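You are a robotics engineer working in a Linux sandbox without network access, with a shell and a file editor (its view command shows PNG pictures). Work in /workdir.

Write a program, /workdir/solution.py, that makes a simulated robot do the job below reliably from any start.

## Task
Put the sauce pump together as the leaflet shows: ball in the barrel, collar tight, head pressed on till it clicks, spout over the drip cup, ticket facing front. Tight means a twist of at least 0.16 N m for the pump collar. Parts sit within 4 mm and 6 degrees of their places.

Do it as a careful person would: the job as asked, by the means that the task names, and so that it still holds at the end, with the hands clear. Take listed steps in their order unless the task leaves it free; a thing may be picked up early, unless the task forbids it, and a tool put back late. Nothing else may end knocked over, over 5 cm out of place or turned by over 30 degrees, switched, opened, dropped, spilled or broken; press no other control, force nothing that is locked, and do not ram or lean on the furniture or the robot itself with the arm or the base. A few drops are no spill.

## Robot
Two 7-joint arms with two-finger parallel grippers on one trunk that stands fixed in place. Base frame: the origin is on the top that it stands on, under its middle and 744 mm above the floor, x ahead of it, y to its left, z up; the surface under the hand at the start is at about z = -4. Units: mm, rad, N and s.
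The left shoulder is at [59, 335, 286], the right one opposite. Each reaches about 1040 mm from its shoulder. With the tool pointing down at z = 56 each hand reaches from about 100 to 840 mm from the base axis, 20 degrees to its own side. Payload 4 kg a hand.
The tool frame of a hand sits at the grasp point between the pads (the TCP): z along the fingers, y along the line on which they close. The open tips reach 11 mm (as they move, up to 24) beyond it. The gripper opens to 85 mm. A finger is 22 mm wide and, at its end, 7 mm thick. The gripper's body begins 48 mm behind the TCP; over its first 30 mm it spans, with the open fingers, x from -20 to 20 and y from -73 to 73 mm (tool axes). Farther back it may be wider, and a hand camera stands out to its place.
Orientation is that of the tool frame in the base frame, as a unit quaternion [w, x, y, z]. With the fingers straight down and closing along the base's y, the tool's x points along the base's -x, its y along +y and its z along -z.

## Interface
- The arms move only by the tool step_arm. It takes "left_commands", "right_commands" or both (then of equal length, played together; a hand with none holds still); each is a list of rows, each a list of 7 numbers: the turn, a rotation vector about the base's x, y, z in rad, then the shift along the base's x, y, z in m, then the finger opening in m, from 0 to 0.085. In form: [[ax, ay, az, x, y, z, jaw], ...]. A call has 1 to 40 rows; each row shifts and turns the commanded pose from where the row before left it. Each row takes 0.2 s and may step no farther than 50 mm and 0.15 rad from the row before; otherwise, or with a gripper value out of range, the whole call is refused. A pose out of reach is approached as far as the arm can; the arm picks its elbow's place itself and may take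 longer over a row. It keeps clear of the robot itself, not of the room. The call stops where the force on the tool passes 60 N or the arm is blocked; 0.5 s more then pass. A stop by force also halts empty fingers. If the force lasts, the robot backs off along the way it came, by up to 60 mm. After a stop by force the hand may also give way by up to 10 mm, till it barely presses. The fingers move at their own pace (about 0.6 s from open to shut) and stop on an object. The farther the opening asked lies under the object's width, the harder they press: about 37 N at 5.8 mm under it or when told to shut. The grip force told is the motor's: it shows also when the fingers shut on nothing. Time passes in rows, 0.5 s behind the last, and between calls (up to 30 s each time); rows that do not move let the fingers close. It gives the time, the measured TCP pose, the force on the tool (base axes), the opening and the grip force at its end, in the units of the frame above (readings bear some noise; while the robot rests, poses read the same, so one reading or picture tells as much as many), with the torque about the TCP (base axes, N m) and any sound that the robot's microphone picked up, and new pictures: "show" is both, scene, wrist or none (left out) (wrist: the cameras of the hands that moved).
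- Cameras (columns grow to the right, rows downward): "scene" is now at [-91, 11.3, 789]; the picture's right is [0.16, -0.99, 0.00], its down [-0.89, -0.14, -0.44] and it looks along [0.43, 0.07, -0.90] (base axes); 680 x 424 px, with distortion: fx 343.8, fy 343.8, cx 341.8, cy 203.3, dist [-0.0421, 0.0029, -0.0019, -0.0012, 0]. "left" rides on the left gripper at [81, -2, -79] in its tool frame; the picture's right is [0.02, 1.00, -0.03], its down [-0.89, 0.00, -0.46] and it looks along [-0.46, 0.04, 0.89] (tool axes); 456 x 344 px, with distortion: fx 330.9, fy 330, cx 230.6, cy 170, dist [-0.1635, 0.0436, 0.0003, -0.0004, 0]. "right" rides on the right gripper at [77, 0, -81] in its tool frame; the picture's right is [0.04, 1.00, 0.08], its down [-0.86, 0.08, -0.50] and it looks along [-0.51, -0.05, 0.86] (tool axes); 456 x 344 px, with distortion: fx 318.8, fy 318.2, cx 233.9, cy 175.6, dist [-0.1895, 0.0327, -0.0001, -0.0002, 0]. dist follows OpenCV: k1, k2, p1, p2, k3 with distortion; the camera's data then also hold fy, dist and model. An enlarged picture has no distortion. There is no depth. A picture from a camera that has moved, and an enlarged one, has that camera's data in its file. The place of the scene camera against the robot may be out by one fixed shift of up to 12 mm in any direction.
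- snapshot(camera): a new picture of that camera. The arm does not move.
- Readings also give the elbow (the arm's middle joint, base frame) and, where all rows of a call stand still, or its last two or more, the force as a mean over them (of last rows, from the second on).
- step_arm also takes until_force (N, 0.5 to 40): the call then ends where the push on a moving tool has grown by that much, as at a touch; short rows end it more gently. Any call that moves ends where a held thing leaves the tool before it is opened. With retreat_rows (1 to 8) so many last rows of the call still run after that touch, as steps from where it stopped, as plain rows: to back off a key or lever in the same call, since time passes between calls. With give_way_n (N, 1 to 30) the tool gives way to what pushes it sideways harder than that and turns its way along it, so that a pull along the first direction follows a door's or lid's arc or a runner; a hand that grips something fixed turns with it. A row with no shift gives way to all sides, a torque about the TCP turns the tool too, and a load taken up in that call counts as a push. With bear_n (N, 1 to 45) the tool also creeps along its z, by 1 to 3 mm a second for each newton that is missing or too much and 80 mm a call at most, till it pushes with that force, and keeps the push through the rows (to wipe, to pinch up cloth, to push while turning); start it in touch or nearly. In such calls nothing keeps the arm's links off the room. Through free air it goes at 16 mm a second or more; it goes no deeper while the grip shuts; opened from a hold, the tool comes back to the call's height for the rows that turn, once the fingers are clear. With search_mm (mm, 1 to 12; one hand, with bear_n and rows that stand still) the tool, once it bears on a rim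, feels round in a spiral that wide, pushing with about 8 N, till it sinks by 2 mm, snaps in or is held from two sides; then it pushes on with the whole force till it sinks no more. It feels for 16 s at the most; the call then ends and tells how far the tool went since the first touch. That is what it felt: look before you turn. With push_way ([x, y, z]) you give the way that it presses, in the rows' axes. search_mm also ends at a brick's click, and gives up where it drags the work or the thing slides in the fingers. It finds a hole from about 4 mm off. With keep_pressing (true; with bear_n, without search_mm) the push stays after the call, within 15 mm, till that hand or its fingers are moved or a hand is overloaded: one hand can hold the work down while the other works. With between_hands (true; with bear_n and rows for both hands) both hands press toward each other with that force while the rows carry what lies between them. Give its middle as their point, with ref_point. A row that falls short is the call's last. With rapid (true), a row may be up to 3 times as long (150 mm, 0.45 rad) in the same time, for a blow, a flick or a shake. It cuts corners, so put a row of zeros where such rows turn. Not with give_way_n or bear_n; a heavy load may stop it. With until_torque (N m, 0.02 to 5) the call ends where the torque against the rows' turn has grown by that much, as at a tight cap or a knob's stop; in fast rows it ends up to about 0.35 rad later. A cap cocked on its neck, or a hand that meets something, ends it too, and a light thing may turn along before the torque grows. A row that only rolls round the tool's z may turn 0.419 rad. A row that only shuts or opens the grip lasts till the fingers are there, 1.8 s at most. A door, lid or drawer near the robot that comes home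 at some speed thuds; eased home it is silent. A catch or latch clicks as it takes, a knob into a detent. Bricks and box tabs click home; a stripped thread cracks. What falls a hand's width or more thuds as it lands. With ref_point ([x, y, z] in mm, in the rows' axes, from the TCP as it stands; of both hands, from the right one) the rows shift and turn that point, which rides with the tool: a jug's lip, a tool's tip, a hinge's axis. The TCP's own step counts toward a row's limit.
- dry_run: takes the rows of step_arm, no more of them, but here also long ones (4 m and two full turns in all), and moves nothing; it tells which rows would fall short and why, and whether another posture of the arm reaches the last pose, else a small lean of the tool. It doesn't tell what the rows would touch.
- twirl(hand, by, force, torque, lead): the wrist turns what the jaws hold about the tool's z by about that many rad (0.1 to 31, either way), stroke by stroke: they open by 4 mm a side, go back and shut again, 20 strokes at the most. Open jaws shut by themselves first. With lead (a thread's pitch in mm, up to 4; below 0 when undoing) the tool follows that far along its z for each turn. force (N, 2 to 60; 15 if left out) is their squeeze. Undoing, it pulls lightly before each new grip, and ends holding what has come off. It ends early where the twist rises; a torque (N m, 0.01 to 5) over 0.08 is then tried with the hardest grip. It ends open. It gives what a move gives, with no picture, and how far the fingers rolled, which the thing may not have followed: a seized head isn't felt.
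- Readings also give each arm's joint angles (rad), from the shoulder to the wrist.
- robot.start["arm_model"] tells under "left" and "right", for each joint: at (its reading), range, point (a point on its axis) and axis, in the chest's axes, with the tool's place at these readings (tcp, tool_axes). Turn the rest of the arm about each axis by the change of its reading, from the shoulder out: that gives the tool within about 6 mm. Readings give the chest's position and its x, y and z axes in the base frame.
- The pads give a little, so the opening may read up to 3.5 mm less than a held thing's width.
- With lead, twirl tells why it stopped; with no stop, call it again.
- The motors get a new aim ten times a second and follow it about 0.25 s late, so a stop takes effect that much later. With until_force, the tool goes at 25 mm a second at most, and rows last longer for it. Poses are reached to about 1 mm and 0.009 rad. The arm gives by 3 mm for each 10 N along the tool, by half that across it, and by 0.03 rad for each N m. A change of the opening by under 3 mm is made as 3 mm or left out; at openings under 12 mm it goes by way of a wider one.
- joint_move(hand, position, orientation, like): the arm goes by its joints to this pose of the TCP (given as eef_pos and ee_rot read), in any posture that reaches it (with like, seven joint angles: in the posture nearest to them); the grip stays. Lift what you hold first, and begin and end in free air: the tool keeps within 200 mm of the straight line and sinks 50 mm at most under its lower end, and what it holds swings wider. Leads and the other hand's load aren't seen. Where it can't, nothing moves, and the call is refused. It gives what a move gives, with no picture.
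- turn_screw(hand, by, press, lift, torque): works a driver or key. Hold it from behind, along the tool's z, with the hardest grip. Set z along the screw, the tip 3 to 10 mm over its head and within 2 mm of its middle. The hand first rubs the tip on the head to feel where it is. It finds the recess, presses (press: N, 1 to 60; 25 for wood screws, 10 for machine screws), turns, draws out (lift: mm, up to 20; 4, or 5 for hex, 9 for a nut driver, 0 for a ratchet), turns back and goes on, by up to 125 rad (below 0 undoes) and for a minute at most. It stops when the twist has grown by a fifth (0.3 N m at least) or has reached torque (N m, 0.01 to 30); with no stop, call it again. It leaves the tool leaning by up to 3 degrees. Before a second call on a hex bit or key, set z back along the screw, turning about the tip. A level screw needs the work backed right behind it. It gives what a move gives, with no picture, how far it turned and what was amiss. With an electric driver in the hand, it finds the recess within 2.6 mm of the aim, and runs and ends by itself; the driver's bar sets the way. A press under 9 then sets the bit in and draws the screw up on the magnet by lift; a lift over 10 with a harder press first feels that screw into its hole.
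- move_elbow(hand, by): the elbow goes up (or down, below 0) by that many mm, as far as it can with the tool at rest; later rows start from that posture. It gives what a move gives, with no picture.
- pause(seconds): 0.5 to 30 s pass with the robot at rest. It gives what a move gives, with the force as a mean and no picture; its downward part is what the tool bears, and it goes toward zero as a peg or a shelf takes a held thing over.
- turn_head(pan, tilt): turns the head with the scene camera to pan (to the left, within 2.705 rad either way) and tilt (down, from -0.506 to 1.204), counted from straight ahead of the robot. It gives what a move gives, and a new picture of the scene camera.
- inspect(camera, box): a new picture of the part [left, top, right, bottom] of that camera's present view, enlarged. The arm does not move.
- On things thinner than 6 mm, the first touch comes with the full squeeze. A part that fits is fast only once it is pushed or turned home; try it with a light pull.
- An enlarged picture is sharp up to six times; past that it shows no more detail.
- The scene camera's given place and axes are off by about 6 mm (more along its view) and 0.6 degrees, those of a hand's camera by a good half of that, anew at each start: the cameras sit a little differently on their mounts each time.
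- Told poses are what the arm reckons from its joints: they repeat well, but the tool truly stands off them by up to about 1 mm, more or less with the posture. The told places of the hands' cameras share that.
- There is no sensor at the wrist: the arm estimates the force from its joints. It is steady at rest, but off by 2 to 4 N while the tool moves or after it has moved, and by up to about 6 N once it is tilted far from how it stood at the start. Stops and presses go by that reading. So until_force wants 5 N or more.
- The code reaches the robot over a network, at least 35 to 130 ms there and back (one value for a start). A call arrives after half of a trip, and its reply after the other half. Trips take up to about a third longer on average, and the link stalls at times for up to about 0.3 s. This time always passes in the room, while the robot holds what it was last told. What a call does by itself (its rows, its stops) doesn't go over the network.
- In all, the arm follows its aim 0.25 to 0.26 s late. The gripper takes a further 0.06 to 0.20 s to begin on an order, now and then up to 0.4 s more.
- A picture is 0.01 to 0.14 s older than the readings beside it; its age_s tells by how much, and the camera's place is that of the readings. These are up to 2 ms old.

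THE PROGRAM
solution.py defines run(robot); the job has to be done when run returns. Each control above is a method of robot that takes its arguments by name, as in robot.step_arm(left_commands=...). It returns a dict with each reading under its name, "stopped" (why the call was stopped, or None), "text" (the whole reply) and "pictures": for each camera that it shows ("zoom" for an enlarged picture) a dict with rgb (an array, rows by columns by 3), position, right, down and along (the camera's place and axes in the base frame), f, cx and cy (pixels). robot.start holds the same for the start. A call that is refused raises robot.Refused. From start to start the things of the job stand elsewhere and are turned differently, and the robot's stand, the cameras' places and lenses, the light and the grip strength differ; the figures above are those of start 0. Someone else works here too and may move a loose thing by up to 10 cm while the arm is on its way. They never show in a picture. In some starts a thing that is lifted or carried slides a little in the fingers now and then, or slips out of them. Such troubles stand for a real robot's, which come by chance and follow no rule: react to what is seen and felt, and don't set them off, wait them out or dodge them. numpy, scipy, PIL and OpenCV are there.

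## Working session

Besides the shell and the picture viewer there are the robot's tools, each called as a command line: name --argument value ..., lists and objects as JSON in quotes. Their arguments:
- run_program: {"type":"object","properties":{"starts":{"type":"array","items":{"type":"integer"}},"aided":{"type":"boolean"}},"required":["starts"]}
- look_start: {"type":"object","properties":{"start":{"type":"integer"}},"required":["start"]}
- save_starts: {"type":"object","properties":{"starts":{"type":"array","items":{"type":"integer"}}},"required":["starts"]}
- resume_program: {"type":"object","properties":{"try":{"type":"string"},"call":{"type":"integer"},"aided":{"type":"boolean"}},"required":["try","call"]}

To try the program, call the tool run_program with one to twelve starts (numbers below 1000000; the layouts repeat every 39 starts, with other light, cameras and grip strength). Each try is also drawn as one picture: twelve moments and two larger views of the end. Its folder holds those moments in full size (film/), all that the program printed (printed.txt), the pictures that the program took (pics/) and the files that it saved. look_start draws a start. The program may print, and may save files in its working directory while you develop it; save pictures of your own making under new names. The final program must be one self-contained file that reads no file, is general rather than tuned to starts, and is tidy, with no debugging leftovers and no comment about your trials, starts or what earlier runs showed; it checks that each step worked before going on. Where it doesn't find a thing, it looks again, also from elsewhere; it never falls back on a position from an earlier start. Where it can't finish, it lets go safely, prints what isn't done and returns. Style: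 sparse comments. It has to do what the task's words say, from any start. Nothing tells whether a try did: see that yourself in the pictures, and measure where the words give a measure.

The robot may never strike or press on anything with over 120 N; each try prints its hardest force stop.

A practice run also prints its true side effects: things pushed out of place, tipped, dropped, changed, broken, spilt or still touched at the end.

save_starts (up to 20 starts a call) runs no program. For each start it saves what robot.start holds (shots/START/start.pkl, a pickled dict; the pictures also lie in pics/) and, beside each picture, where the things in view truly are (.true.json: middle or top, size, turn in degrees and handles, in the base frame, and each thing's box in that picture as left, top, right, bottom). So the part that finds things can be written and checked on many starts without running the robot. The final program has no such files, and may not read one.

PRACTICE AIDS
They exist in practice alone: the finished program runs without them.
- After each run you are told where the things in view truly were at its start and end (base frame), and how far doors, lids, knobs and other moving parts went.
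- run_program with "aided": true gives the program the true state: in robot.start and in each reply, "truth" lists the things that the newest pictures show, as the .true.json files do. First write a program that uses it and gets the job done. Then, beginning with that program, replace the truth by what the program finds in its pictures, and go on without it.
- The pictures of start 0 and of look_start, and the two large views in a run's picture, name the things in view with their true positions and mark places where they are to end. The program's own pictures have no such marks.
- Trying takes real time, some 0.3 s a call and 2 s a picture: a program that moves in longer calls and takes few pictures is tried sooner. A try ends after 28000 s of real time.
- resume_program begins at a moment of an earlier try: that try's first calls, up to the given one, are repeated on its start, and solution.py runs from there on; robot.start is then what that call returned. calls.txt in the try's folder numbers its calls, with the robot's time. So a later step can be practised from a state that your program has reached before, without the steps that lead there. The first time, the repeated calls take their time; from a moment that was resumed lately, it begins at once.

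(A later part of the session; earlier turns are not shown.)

```bash
cd /workdir && cat src/10_geometry* src/20_models*
```

```text
"""Assembles the sauce pump with two arms.

Parts are found by fitting solid models to enlarged camera pictures, moved along
collision-checked paths, and measured again in the hand and in their seats.
Lengths are in mm, angles in rad, poses are 4 x 4 matrices in the base frame.
"""
import itertools
from collections import namedtuple
from contextlib import suppress
from functools import cached_property, lru_cache

import cv2
import numpy as np
from scipy.optimize import minimize
from scipy.spatial.transform import Rotation

PI = np.pi
EX, EY, EZ = np.eye(3)
HERE = np.eye(4)
DOWN = np.diag([1.0, -1.0, -1.0])


# ---------------------------------------------------------------- geometry

def norm(v):
    return np.sqrt(np.sum(np.square(v), axis=-1))


def unit(v):
    return v / np.maximum(norm(v), 1e-12)[..., None]


def wrap(angle, period=2 * PI):
    return (angle + period / 2) % period - period / 2


def heading(v):
    return np.arctan2(v[1], v[0])


def level(angle):
    return np.array([np.cos(angle), np.sin(angle), 0.0])


def turn(rotvec):
    return cv2.Rodrigues(np.asarray(rotvec, float))[0]


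def rotvec_of(R):
    return Rotation.from_matrix(R).as_rotvec()


def swing(a, b):
    """The shortest rotation vector that takes direction a to direction b."""
    axis = np.cross(a, b)
    return unit(axis) * np.arctan2(norm(axis), np.dot(a, b))


def pose(p=(0, 0, 0), R=None):
    T = np.eye(4)
    T[:3, 3] = p
    if R is not None:
        T[:3, :3] = R
    return T


def upright(p, yaw=0.0):
    return pose(p, turn(EZ * yaw))


def shifted(T, by):
    return pose(T[:3, 3] + by, T[:3, :3])


def inverse(T):
    return pose(-T[:3, :3].T @ T[:3, 3], T[:3, :3].T)


def is_near(a, b, distance, angle):
    return norm(a[:3, 3] - b[:3, 3]) < distance and norm(rotvec_of(a[:3, :3].T @ b[:3, :3])) < angle


def apply(T, points):
    return np.asarray(points) @ T[:3, :3].T + T[:3, 3]


def thinned(points, count):
    return points[np.random.default_rng(0).permutation(len(points))[:count]]


def circle(count):
    a = np.arange(count) * 2 * PI / count
    return np.c_[np.cos(a), np.sin(a), np.zeros(count)]


def slab(origin, ways, low, high):
    """Where rays enter and leave the range from low to high."""
    ways = np.where(np.abs(ways) < 1e-9, 1e-9, ways)
    a, b = (low - origin) / ways, (high - origin) / ways
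    return np.minimum(a, b), np.maximum(a, b)


def first_hit(outer, inner=None):
    enter, leave = outer
    if inner is not None:
        in_hollow = (inner[0] <= enter + 1e-6) & (inner[1] > enter)
        enter = np.where(in_hollow, inner[1], enter)
    return np.where((enter < leave - 1e-6) & (enter > 0), enter, np.inf)


class Round:
    """A cylinder or cone about z, with an optional bore. Radii may be (foot, top) pairs."""

    def __init__(self, paint, z, radius, bore=0.0, at=HERE, rims=(0, 1), sides=True, mouth=True):
        self.paint, self.z, self.rims, self.sides, self.mouth = paint, np.array(z, float), rims, sides, mouth
        self.radius, self.bore, self.at = np.ones(2) * radius, np.ones(2) * bore, at

    def edges(self, eye):
        ring = circle(int(np.clip(self.radius.max() // 4 * 8 + 12, 20, 56)))
        points, ways = [], []
        for end in self.rims:
            for radius in (self.radius[end], self.bore[end] * self.mouth):
                if radius > 0:
                    points.append(ring * radius + EZ * self.z[end])
                    ways.append(np.cross(EZ, ring))
        if self.sides:
            slope = np.diff(self.radius)[0] / np.ptp(self.z)
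            reach = (self.radius[0] + slope * (eye[2] - self.z[0])) / max(norm(eye[:2]), 1e-6)
            count = int(np.clip(np.ptp(self.z) // 2, 3, 20))
            share = (np.arange(count)[:, None] + 0.5) / count
            for side in (-1, 1) if abs(reach) < 1 else ():
                out = level(heading(eye) + side * np.arccos(reach))
                foot, top = (out * r + EZ * z for r, z in zip(self.radius, self.z))
                points.append(foot + share * (top - foot))
                ways.append(np.tile(unit(top - foot), (count, 1)))
        return points, ways

    def span(self, origin, ways, radius):
        enter, leave = slab(origin[2], ways[:, 2], *self.z)
        slope = (radius[1] - radius[0]) / np.ptp(self.z)
        here, growth = radius[0] + slope * (origin[2] - self.z[0]), slope * ways[:, 2]
        a = ways[:, 0] ** 2 + ways[:, 1] ** 2 - growth ** 2
        a = np.where(np.abs(a) < 1e-12, 1e-12, a)
        b = ways[:, :2] @ origin[:2] - here * growth
        square = b * b - a * (origin[:2] @ origin[:2] - here * here)
        root = np.sqrt(np.maximum(square, 0))
        near = np.where((a < 0) & (growth < 0), -np.inf, (-b - root) / a)
        far = np.where((a < 0) & (growth > 0), np.inf, (-b + root) / a)
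        return np.maximum(enter, near), np.minimum(leave, far)

    def hit(self, origin, ways):
        inner = self.span(origin, ways, self.bore) if self.bore.any() else None
        return first_hit(self.span(origin, ways, self.radius), inner)

    def distance(self, points):
        r, z = norm(points[:, :2]), points[:, 2]
        across = r - np.interp(z, self.z, self.radius)
        if self.bore.any():
            across = np.maximum(across, np.interp(z, self.z, self.bore) - r)
        along = np.maximum(self.z[0] - z, z - self.z[1])
        outside = np.hypot(np.maximum(across, 0), np.maximum(along, 0))
        return outside + np.minimum(np.maximum(across, along), 0)

    def skin(self, gap):
        ring = circle(max(8, int(2 * PI * self.radius.max() / gap)))
        heights = np.linspace(*self.z, int(np.ptp(self.z) / gap) + 2)
        top = [ring * radius + EZ * self.z[1] for radius in np.arange(self.radius[1] - gap, self.bore[1], -gap)]
        return np.vstack([ring * np.interp(z, self.z, self.radius) + EZ * z for z in heights] + top)


class Coil(Round):
    """A helix of wire. Its core passes the given heights after the given numbers of turns."""

    def __init__(self, paint, radius, wire, turns, heights):
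        super().__init__(paint, (0, heights[-1] + wire), radius, radius - 2 * wire)
        run = np.linspace(0, turns[-1], 17 * turns[-1])
        core = np.c_[np.cos(2 * PI * run), np.sin(2 * PI * run)] * (radius - wire)
        self.core, self.wire = np.c_[core, np.interp(run, turns, heights)], wire
        self.veil = Round(paint, self.z + (3 * wire, -3 * wire), self.bore, self.bore - 0.1)

    def edges(self, eye):
        ways = unit(np.gradient(self.core, axis=0))
        aside = unit(np.cross(ways, self.core - eye)) * self.wire
        return [self.core + aside, self.core - aside], [ways, ways]

    def hit(self, origin, ways):
        return self.veil.hit(origin, ways)


class Block:
    """A box, optionally hollow or bored along z. If centred on z, it may have rounded corners."""

    def __init__(self, paint, x, y, z, wall=None, bore=0.0, corner=0.0, at=HERE, rims=(0, 1)):
        self.bore = Round(paint, z, bore) if bore else None
        self.paint, self.corner, self.at, self.rims = paint, corner, at, rims
        self.low, self.high = np.sort(np.array([x, y, z], float)).T
        self.wall = None if wall is None else np.append(np.ones(2) * wall, 0)

    def edges(self, eye):
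        points, ways = [], []
        boxes = [(self.low, self.high)]
        if self.wall is not None:
            boxes.append((self.low + self.wall, self.high - self.wall))
        for index, box in enumerate(boxes if self.rims else ()):
            for axis in range(2 if self.corner or index else 3):
                start, stop = box[0][axis] + self.corner, box[1][axis] - self.corner
                count = int(np.clip((stop - start) // 2, 2, 20))
                run = start + (np.arange(count) + 0.5) / count * (stop - start)
                choices = [(0, 1), (0, 1), self.rims]
                choices[axis] = (0,)
                for ends in itertools.product(*choices):
                    line = np.tile([box[e][k] for k, e in enumerate(ends)], (count, 1))
                    line[:, axis] = run
                    points.append(line)
                    ways.append(np.tile(np.eye(3)[axis], (count, 1)))
        for signs in itertools.product((-1, 1), repeat=2) if self.corner else ():
            centre = np.r_[signs * (self.high[:2] - self.corner), 0]
            post = Round(self.paint, (self.low[2], self.high[2]), self.corner, rims=())
            for line, way in zip(*post.edges(eye - centre)):
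                if np.all(line[0, :2] * signs > 0):
                    points.append(line + centre)
                    ways.append(way)
        return points, ways

    def hit(self, origin, ways):
        def span(inset):
            enter, leave = slab(origin, ways, self.low + inset, self.high - inset)
            if self.corner:
                diagonals, half = np.array([[1, 1], [1, -1], [0, 0]]), self.high[:2].sum() - self.corner - np.max(inset)
                enter, leave = np.dstack([(enter, leave), slab(origin @ diagonals, ways @ diagonals, -half, half)])
            return enter.max(1), leave.min(1)
        if self.bore:
            return first_hit(span(0), self.bore.span(origin, ways, self.bore.radius))
        return first_hit(span(0), None if self.wall is None else span(self.wall))

    def distance(self, points):
        gaps = np.maximum(self.low - points, points - self.high)
        result = norm(np.maximum(gaps, 0)) + np.minimum(gaps.max(1), 0)
        if self.wall is not None:
            result = np.maximum(result, -(gaps + self.wall)[:, :2].max(1))
        return result

    def skin(self, gap):
        runs = [np.linspace(a, b, int((b - a) / gap) + 2) for a, b in zip(self.low, self.high)]
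        grid = np.stack(np.meshgrid(*runs), -1).reshape(-1, 3)
        on_face = (grid == self.low) | (grid == self.high)
        if self.wall is None:
            return grid[on_face.any(1)]
        outer = grid[on_face[:, :2].any(1)]
        return np.vstack([outer, np.clip(outer, self.low + self.wall, self.high - self.wall)])


class Sphere:
    def __init__(self, paint, radius, at=HERE):
        self.paint, self.radius, self.at = paint, radius, at

    def edges(self, eye):
        way, share = unit(eye), self.radius / norm(eye)
        ring = circle(36) @ turn(swing(EZ, way)).T
        return [self.radius * (way * share + ring * np.sqrt(1 - share ** 2))], [np.cross(way, ring)]

    def hit(self, origin, ways):
        b = ways @ origin
        root = np.sqrt(np.maximum(b * b - origin @ origin + self.radius ** 2, 0))
        return first_hit((-b - root, -b + root))

    def distance(self, points):
        return norm(points) - self.radius

    def skin(self, gap):
        ring = circle(max(8, int(2 * PI * self.radius / gap) // 4 * 4)) * self.radius
        return np.vstack([np.roll(ring, k, axis=1) for k in range(3)])


class Body:
    """A named set of solids with a pose and a size factor."""

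    def __init__(self, name, solids, at=HERE, scale=1.0, hull=None):
        self.name, self.solids, self.at, self.scale = name, solids, at, scale
        self.hull = np.vstack([apply(s.at, s.skin(1e3)) for s in solids]) if hull is None else hull

    def moved(self, at, scale=None):
        return Body(self.name, self.solids, at, scale or self.scale, self.hull)

    def resized(self, scale, about):
        return self.moved(shifted(self.at, (self.origin - about) * (scale / self.scale - 1)), scale)

    @property
    def origin(self):
        return self.at[:3, 3]

    @property
    def axis(self):
        return self.at[:3, 2]

    @property
    def yaw(self):
        return heading(self.at[:3, 0])

    @cached_property
    def corners(self):
        return self.point(self.hull)

    @cached_property
    def middle(self):
        return self.point((self.hull.min(0) + self.hull.max(0)) / 2)

    @cached_property
    def reach(self):
        return norm(self.corners - self.middle).max()

    @property
    def height(self):
        return self.hull[:, 2].max() * self.scale

    @property
    def foot(self):
        return self.corners[:, 2].min()

    @property
    def top(self):
        return self.corners[:, 2].max()

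    @cached_property
    def cloud(self):
        return self.skin(16 if self.solids[0].paint in ("robot", "brown", "paper") else 5)

    def point(self, local):
        return apply(self.at, np.multiply(local, self.scale))

    def local(self, points):
        return apply(inverse(self.at), points) / self.scale

    def _by_solid(self, points):
        local = self.local(points)
        return [(s, local if s.at is HERE else apply(inverse(s.at), local)) for s in self.solids]

    def edges(self, eye):
        points, ways = [], []
        for solid, local in self._by_solid(eye):
            p, w = solid.edges(local)
            if p:
                points.append(self.point(apply(solid.at, np.vstack(p))))
                ways.append(np.vstack(w) @ (self.at @ solid.at)[:3, :3].T)
        return np.vstack(points), np.vstack(ways)

    def hits(self, eye, ways):
        """Ray lengths to each solid, one row a solid."""
        return self.scale * np.array([s.hit(local, ways @ (self.at @ s.at)[:3, :3]) for s, local in self._by_solid(eye)])

    def distance(self, points):
        return self.scale * np.min([s.distance(local) for s, local in self._by_solid(points)], 0)

    def clearance(self, points, far=30.0):
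        local = self.local(points)
        near = np.all((local > self.hull.min(0) - far) & (local < self.hull.max(0) + far), 1)
        return min(self.distance(points[near]).min(), far) if near.any() else far

    def skin(self, gap):
        return self.point(np.vstack([apply(s.at, s.skin(gap)) for s in self.solids]))


def ray_lengths(bodies, eye, ways):
    lengths = np.full(len(ways), np.inf)
    for body in bodies:
        toward = body.middle - eye
        near = toward @ toward - (ways @ toward) ** 2 < 1.2 * body.reach ** 2
        if near.any():
            lengths[near] = np.minimum(lengths[near], body.hits(eye, ways[near]).min(0))
    return lengths


def in_sight(points, eye, bodies, slack=1.0):
    return ray_lengths(bodies, eye, unit(points - eye)) > norm(points - eye) - slack


# ---------------------------------------------------------------- models, at nominal size

def both(half):
    return -half, half


def on(x, y, z=0.0):
    return pose((x, y, z))


def rod(start, end, radius):
    way = end - start
    return Round("robot", (-radius, norm(way) + radius), radius, at=pose(start, turn(swing(EZ, way))))


SHAPES = {
    "stand": [Block("steel", (-127, 62.8), (-136.3, 63.5), (0, 5)),
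              Block("steel", both(58.25), both(58.25), (5, 80), wall=5.5, rims=(1,)),
              Round("steel", (5, 10), 25.5, 23, on(-95, 0)),
              Block("black", both(7.4), both(32.7), (5, 18.5), wall=(4.6, 5), at=on(-48.6, -100))],
    "pot": [Block("black", both(49.9), both(49.9), (0, 100.6), wall=3, corner=6),
            Block("black", both(47), both(47), (0, 3), rims=())],
    "lid": [Block("white", both(46), both(46), (0, 5.7), wall=3, rims=()),
            Block("white", both(54), both(54), (5.7, 8.8), bore=15.6),
            Round("white", (8.8, 27.8), 19.1, 15.6, rims=(1,))],
    "barrel": [Round("white", (0, 48), 5.8, rims=(0,)),
               Round("white", (48, 55.8), (5.8, 15), rims=()),
               Round("white", (55.8, 113.6), 15, 11.9, rims=(0,), mouth=False),
               Round("white", (113.6, 116.5), 18.8, 11.9, mouth=False),
               Round("white", (116.5, 128.9), 15, 11.9, rims=(1,))],
    "ball": [Sphere("chrome", 6.65, on(0, 0, 6.65))],
    "spring": [Coil("wire", 10.4, 0.6, (0, 1, 7, 8), (0.8, 2.95, 31.8, 33.9))],
    "plunger": [Round("blue", (0, 12.6), 11.3),
                Round("mirror", (12.6, 56.6), 5.75),
                Round("mirror", (56.6, 65.4), 4.25, rims=(1,)),
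                Round("chrome", (65.4, 66.7), (4.25, 3.15), rims=(1,), sides=False)],
    "collar": [Round("black", (0, 26), 25.2, 20, rims=(0,)),
               Round("black", (25, 26), 20, rims=(), sides=False),
               Round("black", (26, 30.3), 25.2, 6.7, rims=(1,))],
    "head": [Round("red", (0, 9.75), 10.9, rims=(0,)),
             Round("red", (9.75, 23.6), 16.25),
             Round("red", (23.6, 26), (15, 10), rims=(), sides=False),
             Round("red", (16, 95), 4.2, at=pose((0, 0, 17.1), turn(EY * -1.591)), rims=()),
             Sphere("red", 4.2, on(-94.3, 0, 15.2)),
             Round("red", (1, 15), 4.2, at=on(-94.3, 0), rims=())],
    "cup": [Round("white", (0, 3), (21.05, 21.45), rims=(0,)),
            Round("white", (3, 9.5), (21.45, 22.3), (18.7, 19.5), rims=()),
            Round("white", (9.5, 24.6), (22.3, 26.05), (19.5, 23.3), rims=(1,))],
    "ticket": [Block("yellow", both(1.8), both(26.1), (0, 44.2))],
    "rest": [Block("green", (2.7, 19.1), both(33.6), (0, 14.7)),
             Block("green", (-19.1, -2.7), both(33.6), (0, 14.7)),
             Block("green", both(2.7), both(33.6), (0, 5), rims=())],
    "board": [Block("green", both(67), both(67), (0, 5)),
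              Round("green", (5, 43.8), 10.3, 6.3, on(38.7, 33.8), rims=(1,)),
              Round("green", (5, 13), 16.1, 12.2, on(38.7, -33.8), rims=(1,)),
              Round("green", (5, 13), 15.7, 11.8, on(-38.7, 33.8), rims=(1,)),
              Round("green", (5, 7.3), 9.2, 5.5, on(-38.7, -33.8), rims=(1,), sides=False)],
}

# How a thing is found: a paint that shows in a spot of some radius round an anchor point, the search span and
# step, its turn symmetry (0 is round) and the turns from upright into the other ways that it can lie.
Looks = namedtuple("Looks", "paint anchor radius span step symmetry lying")
LOOKS = {
    "stand": Looks("steel", (-25, -25, 30), 70, 50, 3.5, 1, []),
    "board": Looks("green", (0, 0, 5), 50, 25, 2.5, 1, []),
    "rest": Looks("green", (0, 0, 10), 20, 16, 1.7, 2, []),
    "pot": Looks("black", (0, 0, 50), 45, 25, 2.5, 4, [EY * PI / 2]),
    "lid": Looks("white", (0, 0, 10), 40, 30, 2.5, 4, [EY * PI]),
    "barrel": Looks("white", (0, 0, 90), 12, 24, 1.7, 0, [EY * 1.51]),
    "ball": Looks("chrome", (0, 0, 6.65), 4, 12, 0.9, 0, []),
    "spring": Looks("wire", (0, 0, 17), 9, 14, 1.3, 0, [EY * PI / 2]),
    "plunger": Looks("blue", (0, 0, 7), 8, 14, 1.3, 0, [EY * 1.69]),
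    "collar": Looks("black", (0, 0, 15), 20, 20, 1.7, 0, [EY * PI, EY * PI / 2]),
    "head": Looks("red", (0, 0, 17), 13, 10, 2.0, 1, [EX * PI, EX * PI / 2, EX * -PI / 2]),
    "cup": Looks("white", (0, 0, 12), 20, 24, 1.7, 0, [EY * PI, EY * 1.37]),
    "ticket": Looks("yellow", (0, 0, 25), 8, 18, 1.3, 2, [EY * PI / 2]),
}

MAST = Body("mast", [Round("robot", (0, 60), 62),
                     Round("robot", (60, 130), 30),
                     Block("robot", (-115, 60), both(26), (128, 152)),
                     rod(np.array([-22, 0, 160]), np.array([-150, 0, 620]), 22)])
ARM_BASE = [Block("robot", both(49), both(49), (-10, 6)), Round("robot", (6, 340), 49)]
ARM_SWEEP = [Round("robot", (200, 520), (65, 120))]
LEAFLET_FOOT = [Block("paper", (-52, 100), both(205), (0, 25))]
UPPER_ARM, FOREARM, WRIST_TO_TCP = 421.0, 314.0, 309.5
REACH = 256, 720


def leaflet_shape(stretch):
    return [Block("paper", (0, 2), both(210), (0, 323 * stretch), at=pose((-70, 0, 2), turn(EY * 0.61)))]


def carton_shape(stretch):
    return [Block("brown", both(75), both(120), (0, 200 * stretch))]


def fingertip(jaw):
    """How far the fingertips reach beyond the TCP at an opening."""
    return np.sqrt(57.3 ** 2 - (jaw / 2 - 5.6) ** 2) - 33.25


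def pad_model(name, jaw, at):
    """The light strips on the finger pads' near sides, and the pads' far edges."""
    length, solids = fingertip(jaw) - np.array([37.44, 5]), []
    for side in (1, -1):
        solids += [Block("robot", (10.99, 11), side * (jaw / 2 + np.array([1.57, 6.61])), length, rims=(0,)),
                   Block("robot", (-11, -10.99), side * (jaw / 2 + np.array([0, 0.01])), length, rims=(0,))]
    return Body(name, solids, at)


@lru_cache
def hand_model(name, jaw):
    """The room taken by the gripper with its camera and wrist, in the tool frame."""
    tip, half, span = fingertip(jaw), jaw / 2, 62 + 12 * jaw / 85
    finger = [(11, 0, 6.6, tip - 37.5, tip),
              (7, 2, 13.5, tip - 40, tip - 6),
              (14, 2, 22, tip - 46, tip - 38.5),
              (14, 2, 31, -48, tip - 44),
              (19.5, 1, 14, -48, tip - 41),
              (14, 2, (31 + span - half) / 2, -48, tip - 51),
              (14, 2, span - half, -48, -42)]
    solids = [Block("robot", both(x), (side * (half + inner), side * (half + outer)), z)
              for x, inner, outer, *z in finger for side in (1, -1)]
    solids += [Block("robot", both(20), both(span), (-95, -48)),
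               Block("robot", both(33), both(43), (-98, -62)),
               Round("robot", (-135, -98), 39),
               Round("robot", (-360, -135), 47),
               Block("robot", (-56, -30), both(25), (-124, -82)),
               Block("robot", (30, 100), both(24), (-125, -76)),
               Block("robot", (37, 80), both(46), (-177, -135))]
    return Body(name, solids)
```

```bash
cd /workdir && cat src/30_vision* src/40_world*
```

```text
# ---------------------------------------------------------------- pictures and model fitting

class Lens:
    """One of the robot's cameras, with the correction found for its told pose and its colour casts so far."""

    def __init__(self, name, data):
        self.name, self.data, self.fix, self.casts = name, data, HERE, []
        self.size = np.array(data["rgb"].shape[1::-1])

    def pixels(self, at, points):
        """Pixels of points in the plain, distorted picture taken from the pose at."""
        local = apply(inverse(at), points)
        flat = local[:, :2] / np.maximum(local[:, 2:], 1.0)
        flat *= np.minimum(1, 1.4 / np.maximum(norm(flat), 1e-6))[:, None]
        data, square = self.data, np.sum(flat ** 2, 1, keepdims=True)
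        k1, k2 = data.get("dist", (0, 0))[:2]
        bent = flat * (1 + k1 * square + k2 * square ** 2)
        return bent * (data["f"], data.get("fy", data["f"])) + (data["cx"], data["cy"])

    def covers(self, at, points, border=4):
        pixels = self.pixels(at, points)
        return np.all((pixels > border) & (pixels < self.size - border), 1)


def told_pose(data):
    axes = np.column_stack([data["right"], data["down"], data["along"]])
    return pose(data["position"], Rotation.from_matrix(axes).as_matrix())


def stitched(overview, tiles):
    """Lays sharp tiles over an overview from the same viewpoint, in the overview's colours."""
    gain = np.median([tile["f"] for tile in tiles]) / overview["f"]
    image = cv2.resize(overview["rgb"], None, fx=gain, fy=gain, interpolation=cv2.INTER_CUBIC)
    whole = dict(overview, rgb=image, **{key: overview[key] * gain for key in ("f", "cx", "cy")})
    for tile in tiles:
        scale = whole["f"] / tile["f"]
        corner = np.array([whole[key] - scale * tile[key] for key in ("cx", "cy")])
        low = np.maximum(corner + 2, 0).astype(int)
        high = np.minimum(corner + scale * np.array(tile["rgb"].shape[1::-1]) - 1, image.shape[1::-1]).astype(int)
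        warp = np.c_[scale * np.eye(2), corner - low + (scale - 1) / 2]
        sharp = cv2.warpAffine(tile["rgb"], warp, (high - low).tolist(), flags=cv2.INTER_CUBIC)
        patch = image[low[1]:high[1], low[0]:high[0]]
        wanted, present = (cv2.blur(part.astype(np.float32), (121, 121)) + 1 for part in (patch, sharp))
        patch[:] = np.clip(sharp * wanted / present + 0.5, 0, 255)
    return whole


def sample(image, pixels):
    flat = pixels.reshape(len(pixels), -1, 2).astype(np.float32)
    values = cv2.remap(image, flat, None, cv2.INTER_LINEAR, borderMode=cv2.BORDER_REPLICATE)
    return values.reshape(pixels.shape[:-1] + image.shape[2:]).astype(np.float32)


def slopes(planes, smoothing, blur):
    """The local means of the products xx, xy and yy of the slopes in some image planes."""
    sums = np.zeros((3, *planes[0].shape), np.float32)
    for plane in planes:
        plane = cv2.GaussianBlur(plane.astype(np.float32), (0, 0), smoothing)
        gx, gy = (cv2.Sobel(plane, cv2.CV_32F, dx, 1 - dx, scale=1 / 8) for dx in (1, 0))
        for total, a, b in zip(sums, (gx, gx, gy), (gx, gy, gy)):
            cv2.accumulateProduct(a, b, total)
    for total in sums:
        cv2.GaussianBlur(total / len(planes), (0, 0), blur, total)
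    return sums


def edge_field(image, blur, floor=2.0):
    """Edge direction as a doubled-angle vector whose length tends to 1 on clear edges, packed in bytes."""
    xx, xy, yy = slopes(cv2.split(image), 0.8, blur)
    total = (xx + yy + floor ** 2 / max(blur, 1)) / 127
    return cv2.merge([(part / total + 128.5).astype(np.uint8) for part in (xx - yy, 2 * xy)])


def doubled(normals):
    return np.c_[normals[:, 0] ** 2 - normals[:, 1] ** 2, 2 * normals[:, 0] * normals[:, 1]]


def ramp(values, zero, one):
    return np.clip((values - zero) / (one - zero), 0, 1)


def speckle(light, density):
    """How much the brightness changes each mm, in the direction where it changes least."""
    xx, xy, yy = slopes([light], max(0.7 * density - 0.6, 0.1), 1.5 * density)
    return np.sqrt(np.abs((xx + yy) / 2 - np.hypot((xx - yy) / 2, xy))) * float(density)


def paint_rules(image, density, casts):
    """For each paint, a function that maps how well each pixel matches it.

    Colours are taken relative to the blue table and to the grey things in the same picture.
    """
    red, green, blue = (np.log(cv2.GaussianBlur(plane + np.float32(8), (0, 0), 0.8)) for plane in cv2.split(image))
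    warm, tint, light = red - blue, green - (red + blue) / 2, (red + green + blue) / 3

    def typical(values, where, otherwise):
        values = values[::4, ::4][where[::4, ::4]]
        return float(np.median(values)) if len(values) > 50 else otherwise

    table = warm < -0.2
    light -= typical(light, table, light.mean())
    grey = (np.abs(warm - 0.07) < 0.15) & (np.abs(tint) < 0.09) & (light > 0)
    casts.append((typical(warm, grey, 0.05), typical(tint, grey, 0.0)))
    usual, leeway = np.median(casts, 0), np.array([0.04, 0.01])
    cast = np.clip(casts[-1], usual - leeway, usual + leeway)
    warm -= cast[0]
    tint -= cast[1]
    blueness = typical(warm, table, -0.45)
    cool = warm / blueness

    def slope():
        return tint / np.maximum(warm, 0.1)

    return {
        "table": lambda: ramp(cool, 0.5, 0.7) * ramp(cool, 2.0, 1.6) * ramp(light, -1.1, -0.7),
        "white": lambda: ramp(np.abs(cool + 0.15), 0.65, 0.4) * ramp(tint + 0.1 * cool, 0.08, 0.04) * ramp(light, -0.7, -0.25),
        "paper": lambda: ramp(np.abs(cool), 0.4, 0.2),
        "steel": lambda: ramp(np.abs(cool - 0.1), 0.55, 0.3) * ramp(tint, 0.08, 0.04) * ramp(light, -1.2, -0.7),
        "black": lambda: ramp(light, -0.15, -0.6) * ramp(warm, 0.4, 0.2),
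        "blue": lambda: ramp(warm - max(blueness, -0.7), -0.1, -0.3),
        "green": lambda: ramp(np.abs(cool - 0.45), 0.42, 0.25) * ramp(tint, 0.03, 0.07),
        "brown": lambda: ramp(warm, 0.2, 0.4) * ramp(np.abs(slope() - 0.12), 0.22, 0.15),
        "yellow": lambda: ramp(warm, 0.15, 0.35) * ramp(slope(), 0.22, 0.3),
        "red": lambda: ramp(warm, 0.25, 0.5) * ramp(slope() - 0.08 * warm, -0.05, -0.12),
        "mirror": lambda: np.full_like(light, 0.7),
        "chrome": lambda: ramp(cool, 1.1, 0.7) * ramp(speckle(light, density), 0.02, 0.07),
        "wire": lambda: ramp(np.abs(cool), 1.0, 0.6) * ramp(speckle(light, density), 0.015, 0.045) * ramp(light, -1, -0.6),
    }


class Picture:
    """An enlarged, distortion-free picture and the bodies known to be in the way."""

    def __init__(self, data, lens, robot=(), subjects=None, focus=None):
        self.image = data["rgb"]
        self.size = np.array(self.image.shape[1::-1])
        self.f, self.centre = data["f"], np.array([data["cx"], data["cy"]]) - 0.5
        self.told, self.lens = told_pose(data), lens
        self.offset, self.slack = np.zeros(3), 1.0
        self.robot, self.screens = list(robot), list(robot)
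        self.subjects, self._fields, self._paints = subjects, {}, {}
        self.focus = self.on_level(self.size / 2, 0) if focus is None else focus

    @property
    def at(self):
        return shifted(self.told @ self.lens.fix, self.offset)

    @property
    def eye(self):
        return self.at[:3, 3]

    def project(self, points):
        local = apply(inverse(self.at), points)
        return local[..., :2] / np.maximum(local[..., 2:], 1.0) * self.f + self.centre

    def rays(self, pixels):
        flat = (np.asarray(pixels) - self.centre) / self.f
        return unit(np.concatenate([flat, np.ones_like(flat[..., :1])], -1)) @ self.at[:3, :3].T

    def on_level(self, pixels, z):
        ways = self.rays(pixels)
        return self.eye + ways * (z - self.eye[2]) / np.minimum(ways[..., 2:], -0.05)

    def inside(self, pixels, border=3):
        return np.all((pixels > border) & (pixels < self.size - 1 - border), -1)

    def density(self, point):
        """Pixels per mm at a point."""
        return self.f / max(apply(inverse(self.at), point)[2], 1.0)

    def alignment(self, pixels, normals, blur):
        """How well the picture's edges follow an outline. Each column of pixels is one place for it."""
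        blur = 2 ** (round(2 * np.log2(max(blur, 0.7))) / 2)
        if blur not in self._fields:
            self._fields[blur] = edge_field(self.image, blur)
        return np.einsum("psk,pk->s", sample(self._fields[blur], pixels) - 128, doubled(normals)) / (127 * len(pixels))

    @cached_property
    def rules(self):
        return paint_rules(self.image, self.density(self.focus), self.lens.casts)

    def paint(self, name):
        if name not in self._paints:
            self._paints = dict(list(self._paints.items())[-2:])
            self._paints[name] = self.rules[name]()
        return self._paints[name]

    def shows(self, body):
        return self.subjects is None or body.name in self.subjects

    def others(self, body):
        return [b for b in self.screens if b.name != body.name]

    def outline(self, body, berth=0.0):
        """Visible edge points of a body, berth mm clear of what stands before it, with pixels and normals."""
        points, ways = body.edges(self.eye)
        pixels = self.project(points)
        along = self.project(points + 0.1 * ways) - pixels
        keep = self.inside(pixels) & (norm(along) > 0.02 * self.density(points.mean(0)))
        keep[keep] = in_sight(points[keep], self.eye, [body] + self.others(body))
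        aside = berth * unit(np.cross(ways, points - self.eye))
        for beside in (points + aside, points - aside) if berth else ():
            keep[keep] = in_sight(beside[keep], self.eye, self.others(body), 8)
        return points[keep], pixels[keep], unit(along[keep])[:, ::-1] * (1, -1)

    def patches(self, body):
        """Pixels at which a body should show, and its paints there."""
        corners = self.project(body.corners)
        low, high = np.maximum(corners.min(0), 0), np.minimum(corners.max(0), self.size - 1)
        pixels = low + np.stack(np.meshgrid(*[np.linspace(0.02, 0.98, 22)] * 2), -1).reshape(-1, 2) * (high - low)
        ways = self.rays(pixels)
        hits = body.hits(self.eye, ways)
        keep = self.inside(pixels, 0) & (hits.min(0) < ray_lengths(self.others(body), self.eye, ways))
        return pixels[keep], np.array([s.paint for s in body.solids])[hits.argmin(0)[keep]]

    def best_shift(self, body, span, blur, coloured=0.0):
        """The picture shift within span mm that matches the body best, and its score with colours given a weight."""
        points, pixels, normals = self.outline(body)
        if len(points) < 12:
            return np.zeros(2), 0.0
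        density, skip = self.density(points.mean(0)), len(points) // 150 + 1
        step = max(blur * density, 1.0)
        run = steps(span * density, step)
        shifts = np.stack(np.meshgrid(run, run), -1).reshape(-1, 2)
        scores = self.alignment(pixels[::skip, None] + shifts, normals[::skip], 0.7 * step)
        if coloured:
            pixels, paints = self.patches(body)
            matches = [sample(self.paint(paint), pixels[paints == paint][::2, None] + shifts)
                       for paint in self.rules if paint in paints]
            scores *= 1 + coloured * (np.vstack(matches).mean(0) - 1) if matches else 0
        return shifts[scores.argmax()], scores.max()

    def blank(self, image, body, grow=0):
        """Zeroes the pixels of an image that a body covers."""
        for solid in body.solids:
            points = body.point(apply(solid.at, solid.skin(40)))
            points = points[apply(inverse(self.at), points)[:, 2] > 40]
            if len(points):
                hull = cv2.convexHull(self.project(points).astype(np.int32))
                cv2.fillConvexPoly(image, hull, 0)
                cv2.polylines(image, [hull], True, 0, 1 + 2 * grow)

    def share_seen(self, body):
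        points = body.edges(self.eye)[0]
        return len(self.outline(body)[0]) / max(in_sight(points, self.eye, [body]).sum(), 1)

    def score(self, body, blur=0.6, coloured=0.0):
        return self.best_shift(body, 0, blur, coloured)[1]

    def edge_offsets(self, pixels, normals, width):
        """Distance along each normal to the likeliest edge within about width pixels."""
        half = int(np.ceil(2 * width)) + 4
        run = np.arange(-half, half + 1)
        along = normals[:, ::-1] * (1, -1)
        spots = (pixels[:, None, None] + run[:, None, None] * normals[:, None, None]
                 + np.array([-2.0, -1, 0, 1, 2])[:, None] * along[:, None, None])
        profile = sample(self.image, spots).mean(2)
        slope = 2 * (profile[:, 3:-1] - profile[:, 1:-3]) + profile[:, 4:] - profile[:, :-4]
        slope = norm(slope) / (8 * np.sqrt(3))
        before, peak, after, run = slope[:, :-2], slope[:, 1:-1], slope[:, 2:], run[3:-3]
        strength = peak ** 2 / (peak ** 2 + 2.5 ** 2)
        merit = strength * peak ** 0.3 * np.exp(-0.5 * (run / width) ** 2)
        merit *= (peak >= before) & (peak > after)
        best = np.arange(len(pixels)), merit.argmax(1)
        curve = np.maximum(2 * peak[best] - before[best] - after[best], 1e-6)
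        offsets = run[best[1]] + np.clip(0.5 * (after[best] - before[best]) / curve, -0.5, 0.5)
        return offsets, strength[best] * (merit[best] > 0)

    def leverage(self, points, pixels, normals):
        """Pixels moved along the normals for each mm that the points move."""
        depth = apply(inverse(self.at), points)[:, 2:]
        sideways = np.sum((pixels - self.centre) * normals, 1, keepdims=True)
        return np.c_[self.f * normals, -sideways] / depth @ self.at[:3, :3].T


def steps(half, step):
    return np.arange(-int(half / step), int(half / step) + 1) * step


def weights_of(pictures, body):
    weights = np.array([picture.share_seen(body) ** 2 * min(picture.density(body.middle), 4) for picture in pictures])
    return weights / max(weights.sum(), 1e-6)


def best_place(pictures, body, frame, spans, twist, step=1.25):
    """Tries shifts along a frame's axes and turns about one of them, for the best outline in all pictures."""
    lever = norm(np.cross(apply(inverse(frame), body.corners), unit(twist))).max()
    turns = steps(norm(twist), 1.5 * step / max(lever, 1))
    shifts = np.array(list(itertools.product(*(steps(span, step) for span in spans)))) @ frame[:3, :3].T
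    bodies = [body.moved(frame @ pose(R=turn(unit(twist) * angle)) @ inverse(frame) @ body.at) for angle in turns]
    scores = -0.2 * np.abs(turns)[:, None] - 0.005 * norm(shifts)
    for picture, weight in zip(pictures, weights_of(pictures, body)):
        blur = 0.6 * step * picture.density(body.middle)
        for row, turned in zip(scores, bodies) if weight > 0.02 else ():
            points, _, normals = (values[::len(values) // 90 + 1] for values in picture.outline(turned))
            if len(points) >= 12:
                row += weight * picture.alignment(picture.project(points[:, None] + shifts), normals, blur)
    row, column = np.unravel_index(scores.argmax(), scores.shape)
    return body.moved(shifted(bodies[row].at, shifts[column]))


class Estimate:
    """A body being fitted. Shift and twist tell how far it may be off along and about the frame's axes."""

    def __init__(self, body, shift, twist, size=0.004, frame=None):
        self.prior = self.body = body
        self.frame = pose(body.origin) if frame is None else frame
        self.spread = np.r_[np.ones(3) * shift, np.ones(3) * twist, size] + 1e-5

    def set(self, values):
        change = self.frame @ pose(values[:3], turn(values[3:6])) @ inverse(self.frame)
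        grown = self.prior.resized(self.prior.scale * (1 + values[6]), self.frame[:3, 3])
        self.body = grown.moved(change @ grown.at)

    def columns(self, points, leverage):
        axes, pivot = self.frame[:3, :3], apply(self.body.at @ inverse(self.prior.at), self.frame[:3, 3])
        growth = np.sum(leverage * (points - pivot), 1)
        return np.c_[leverage @ axes, np.cross(points - pivot, leverage) @ axes, growth]


def fit(pictures, estimates, span=4.0, width=1.5, finest=0.3, lenses=()):
    """Moves the estimates, and corrects the given lenses, till outlines lie on the pictures' edges.

    Outlines are first shifted as a whole by up to span mm; single edges are sought within width mm.
    """
    spreads = ([e.spread for e in estimates] + [np.repeat([6, 0.01], 3)] * len(lenses)
               + [np.full(3, p.slack) for p in pictures])
    ends = np.cumsum([len(spread) for spread in spreads])
    slots = {id(thing): slice(end - len(spread), end)
             for thing, spread, end in zip([*estimates, *lenses, *pictures], spreads, ends)}
    stiffness, values = np.concatenate(spreads) ** -2.0, np.zeros(ends[-1])
    for lens in lenses:
        values[slots[id(lens)]] = np.r_[lens.fix[:3, 3], rotvec_of(lens.fix[:3, :3])]
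    for picture in pictures:
        values[slots[id(picture)]] = picture.offset
    for span, width in zip((span, span / 3, 0, 0, 0, 0), np.geomspace(width, finest, 6)):
        rows, offsets, weights = [np.zeros((0, len(values)))], [[]], [[]]
        fitted = [e.body for e in estimates]
        for picture in pictures:
            picture.screens = [b for b in picture.screens if b.name not in [f.name for f in fitted]] + fitted
        for picture, estimate in itertools.product(pictures, estimates):
            points, pixels, normals = picture.outline(estimate.body, 1.5 * width) if picture.shows(estimate.body) else [()] * 3
            if len(points) < 12:
                continue
            density = picture.density(points.mean(0))
            loose = span and estimate.spread[:3].max() > 1 or span and lenses
            shift, score = picture.best_shift(estimate.body, span, width / 2) if loose else (np.zeros(2), 1)
            offset, strength = picture.edge_offsets(pixels + shift, normals, max(width * density, 1.0))
            leverage, row = picture.leverage(points, pixels, normals), np.zeros((len(points), len(values)))
            row[:, slots[id(estimate)]] = estimate.columns(points, leverage)
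            row[:, slots[id(picture)]] = -leverage
            if picture.lens in lenses:
                moment, axes = np.cross(points - picture.eye, leverage), picture.at[:3, :3]
                row[:, slots[id(picture.lens)]] = -np.c_[leverage @ axes, moment @ axes]
            noise = np.hypot(0.4, 0.15 * density)
            rows.append(row / noise)
            offsets.append((offset + normals @ shift) / noise)
            weights.append(strength * min(1, 60 / len(points)) * np.clip(3 * score - 0.5, 0, 1))
        rows, offsets, weights = np.vstack(rows), np.concatenate(offsets), np.concatenate(weights)
        step = np.zeros(len(values))
        for softness in np.array((20, 8, 3, 1.5, 1) if span else (1.5, 1, 1)) * 3.5 * width:
            trust = weights / (1 + ((offsets - rows @ step) / softness) ** 2)
            step = np.linalg.solve(rows.T @ (rows * trust[:, None]) + np.diag(stiffness),
                                   rows.T @ (trust * offsets) - stiffness * values)
        values += step
        for estimate in estimates:
            estimate.set(values[slots[id(estimate)]])
        for lens in lenses:
            lens.fix = pose(values[slots[id(lens)]][:3], turn(values[slots[id(lens)]][3:]))
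        for picture in pictures:
            picture.offset = values[slots[id(picture)]].copy()
    return [e.body for e in estimates]


# ---------------------------------------------------------------- what stands on the table

CELL = 2.0
GRID = np.stack(np.meshgrid(np.arange(-160, 1000, CELL), np.arange(-800, 900, CELL), [0.0], indexing="ij"), -1)[:, :, 0]


def cells(points):
    index = np.round((points[..., :2] - GRID[0, 0, :2]) / CELL).astype(int)
    return tuple(np.clip(index, 0, np.array(GRID.shape[:2]) - 1).T)


def peaks(chart, spacing, least):
    """Grid points at the highest values of a chart, best first and some way apart."""
    skip = max(int(spacing / CELL / 5), 1)
    values, points = chart[::skip, ::skip].ravel(), GRID[::skip, ::skip].reshape(-1, 3)
    order = np.argsort(-values)[:np.sum(values > least)]
    points = points[order]
    while len(points):
        yield points[0]
        points = points[np.abs(points - points[0]).max(1) > spacing]


class World:
    def __init__(self):
        self.table, self.scale, self.bodies = -5.0, 1.0, {}
        self.margin = self.bare = None

    def __getitem__(self, name):
        return self.bodies[name]

    def put(self, body):
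        self.bodies[body.name] = body

    def without(self, *names):
        return [body for body in self.bodies.values() if body.name not in names]

    def chart(self, picture, paint, height, weight=1):
        pixels = picture.project(GRID + EZ * (self.table + height))
        return sample(picture.paint(paint) * weight, pixels) * picture.inside(pixels)

    def map_table(self, picture):
        """Charts where the table is bare, and how far each place lies inside its edge."""
        mask = (self.chart(picture, "table", 0) > 0.5).astype(np.uint8)
        self.bare = cv2.medianBlur(mask, 5)
        mask = cv2.morphologyEx(mask, cv2.MORPH_OPEN, np.ones((21, 21)))
        cv2.fillConvexPoly(mask, cv2.convexHull(cv2.findNonZero(mask)), 1)
        self.margin = CELL * (cv2.distanceTransform(mask, cv2.DIST_L2, 3) - cv2.distanceTransform(1 - mask, cv2.DIST_L2, 3))

    def silhouette(self, picture, votes, name, shape, yaws, give):
        """The upright box that covers the most votes in the picture, and the share that vote for it."""
        sums, corners = np.cumsum(cv2.blur(votes, (5, 5)), 1), Body(name, shape(1)).corners
        heat = cv2.blur(cv2.blur(votes[::4, ::4], (40, 40)), (20, 20))
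        seed = picture.on_level(4.0 * np.array(cv2.minMaxLoc(heat)[3]), self.table + 100) - 100 * EZ
        run = np.linspace(0.01, 0.99, 50)[:, None, None]

        def placed(values):
            sizes = 1 + np.sin(values[3:]) * (0.1, give)
            return upright(seed + 60 * np.r_[values[:2], 0], values[2] / 2), *sizes

        def covered(values):
            at, scale, stretch = placed(values)
            pixels = picture.project(apply(at, corners * scale * (1, 1, stretch)))
            hull = cv2.convexHull(pixels.astype(np.float32))[:, 0]
            sides = np.roll(hull, -1, 0) - hull
            return sample(sums, hull + run * sides).mean(0) @ sides[:, 1], cv2.contourArea(hull)

        def climb(start):
            options = dict(initial_simplex=start + 0.6 * np.eye(6, 5), xatol=0.02, fatol=50)
            return minimize(lambda values: -covered(values)[0], start, method="Nelder-Mead", options=options)

        best = climb(min((climb(np.array([0, 0, 2 * yaw, 0, 0])) for yaw in yaws), key=lambda r: r.fun).x).x
        at, scale, stretch = placed(best)
        return Body(name, shape(stretch), at, scale), np.divide(*covered(best))

    def find_obstacles(self, picture):
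        """Finds the cartons and the leaflet."""
        paper, brown, table = (picture.paint(paint) for paint in ("paper", "brown", "table"))
        shown, over_table = np.pad(np.ones_like(paper)[4:-4, 4:-4], 4), np.zeros_like(paper)
        for body in picture.robot + [self["stand"]]:
            picture.blank(shown, body, 4)
        rim = picture.project(GRID[np.abs(self.margin - 4) < 2] + EZ * self.table)
        cv2.fillConvexPoly(over_table, cv2.convexHull(rim.astype(np.int32)), 1)
        votes = shown * (paper * over_table - table - brown)
        votes[int(picture.project(self["stand"].point((-120, 0, 0)))[1]):] = 0
        self.put(self.silhouette(picture, votes, "leaflet", leaflet_shape, self["stand"].yaw + np.r_[-0.2, 0.2], 0)[0])
        self.put(Body("leaflet foot", LEAFLET_FOOT, self["leaflet"].at, self["leaflet"].scale))
        picture.blank(shown, self["leaflet"])
        votes = brown - shown * (paper + table)
        for number in range(3):
            carton, share = self.silhouette(picture, votes, f"carton {number}", carton_shape, np.arange(6) * PI / 6, 0.18)
            picture.blank(votes, carton, 8)
            if share > 0.2:
                self.put(carton.moved(carton.at, 1.06 * carton.scale))

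    def gap_under(self, body):
        """How far a body's foot is above what lies under its middle."""
        drop = ray_lengths(self.without(body.name), body.middle, -EZ[None])[0]
        return body.foot - max(body.middle[2] - drop, self.table)

    def free_spots(self, radius):
        """Bare places on the table, first those that are roomy and near to both arms."""
        bare = self.bare.copy()
        for body in self.without():
            bare[cells(body.cloud)] = 0
        room = CELL * cv2.distanceTransform(bare, cv2.DIST_L2, 3)
        merit = (room > radius) * (1000 + 3 * np.minimum(room, radius + 40) - norm(GRID - (300, 0, 0)))
        return [spot + EZ * self.table for spot in itertools.islice(peaks(merit, 70, 0), 10)]

    def overlaps(self, body, others):
        points = body.skin(max(body.reach / 6, 4))
        points += unit(body.middle - points) * min(0.25 * body.reach, 12)
        return any(np.mean(other.distance(points[points[:, 2] > self.table + 7]) < 0) > 0.1 for other in others
                   if norm(other.middle - body.middle) < other.reach + body.reach)

    def spots(self, picture, name, height):
        """Points at a height over the table where the picture shows a thing's paint, best first."""
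        looks, unexplained = LOOKS[name], np.ones(picture.size[::-1], np.float32)
        for body in picture.screens:
            if looks.radius > 10 or body.name not in ("stand", "board"):
                picture.blank(unexplained, body)
        chart = self.chart(picture, looks.paint, height, 0.5 + unexplained / 2) * (self.margin > 0)
        chart = cv2.GaussianBlur(chart, (0, 0), 0.6 * looks.radius / CELL)
        if name == "stand":
            chart = ramp(chart, 0.6, 0.9) * cv2.blur(self.chart(picture, "table", 0), (181, 181))
        spots = np.array(list(itertools.islice(peaks(chart, looks.span, 0.2), 600))).reshape(-1, 3)
        spots = spots + EZ * (self.table + height)
        return spots[in_sight(spots, picture.eye, picture.screens, 25)]

    def matches(self, picture, name, lying, floor=2.0):
        """Likely poses of a thing that lies in a given way, as (score, body), best first."""
        looks, body = LOOKS[name], Body(name, SHAPES[name], pose(R=turn(lying)), self.scale)
        picture.screens = picture.robot + self.without(name)
        anchor = body.point(looks.anchor)
        symmetry = looks.symmetry if abs(body.axis[2]) > 0.99 else 1
        arc = 2 * PI * norm((body.corners - anchor)[:, :2]).max() / (2.2 * looks.step)
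        yaws = np.linspace(0, 2 * PI / symmetry, int(arc / symmetry), endpoint=False) if symmetry else np.zeros(1)
        if name == "stand":
            yaws = yaws[np.abs(wrap(yaws)) < 1.4]
        guesses = []
        for spot in self.spots(picture, name, anchor[2] - body.corners[:, 2].min() + floor)[:max(150 // len(yaws), 6)]:
            tries = [body.moved(upright(spot, yaw) @ shifted(body.at, -anchor)) for yaw in yaws]
            found = [(*picture.best_shift(b, looks.span, looks.step, True), b) for b in tries]
            shift, score, best = max(found, key=lambda entry: entry[1])
            way = picture.on_level(picture.project(spot) + shift, spot[2]) - spot
            guesses.append((score, best.moved(shifted(best.at, way))))
        results = []
        for _, body in sorted(guesses, key=lambda entry: -entry[0])[:8]:
            estimate = Estimate(body, (20, 20, 2), (0, 0, 0.2), 0.02 if name == "stand" else 0.005)
            body, = fit([picture], [estimate], 2 * looks.step, 1.3 * looks.step, looks.step / 4)
            picture.offset = np.zeros(3)
            if not self.overlaps(body, picture.others(body)):
                score = picture.score(body, looks.step / 2, True) * min(1, picture.share_seen(body) / 0.7) ** 0.5
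                results.append((score, body))
        results.sort(key=lambda entry: -entry[0])
        return [(score, body) for rank, (score, body) in enumerate(results)
                if all(norm(body.middle - better.middle) > 8 for _, better in results[:rank])]
```

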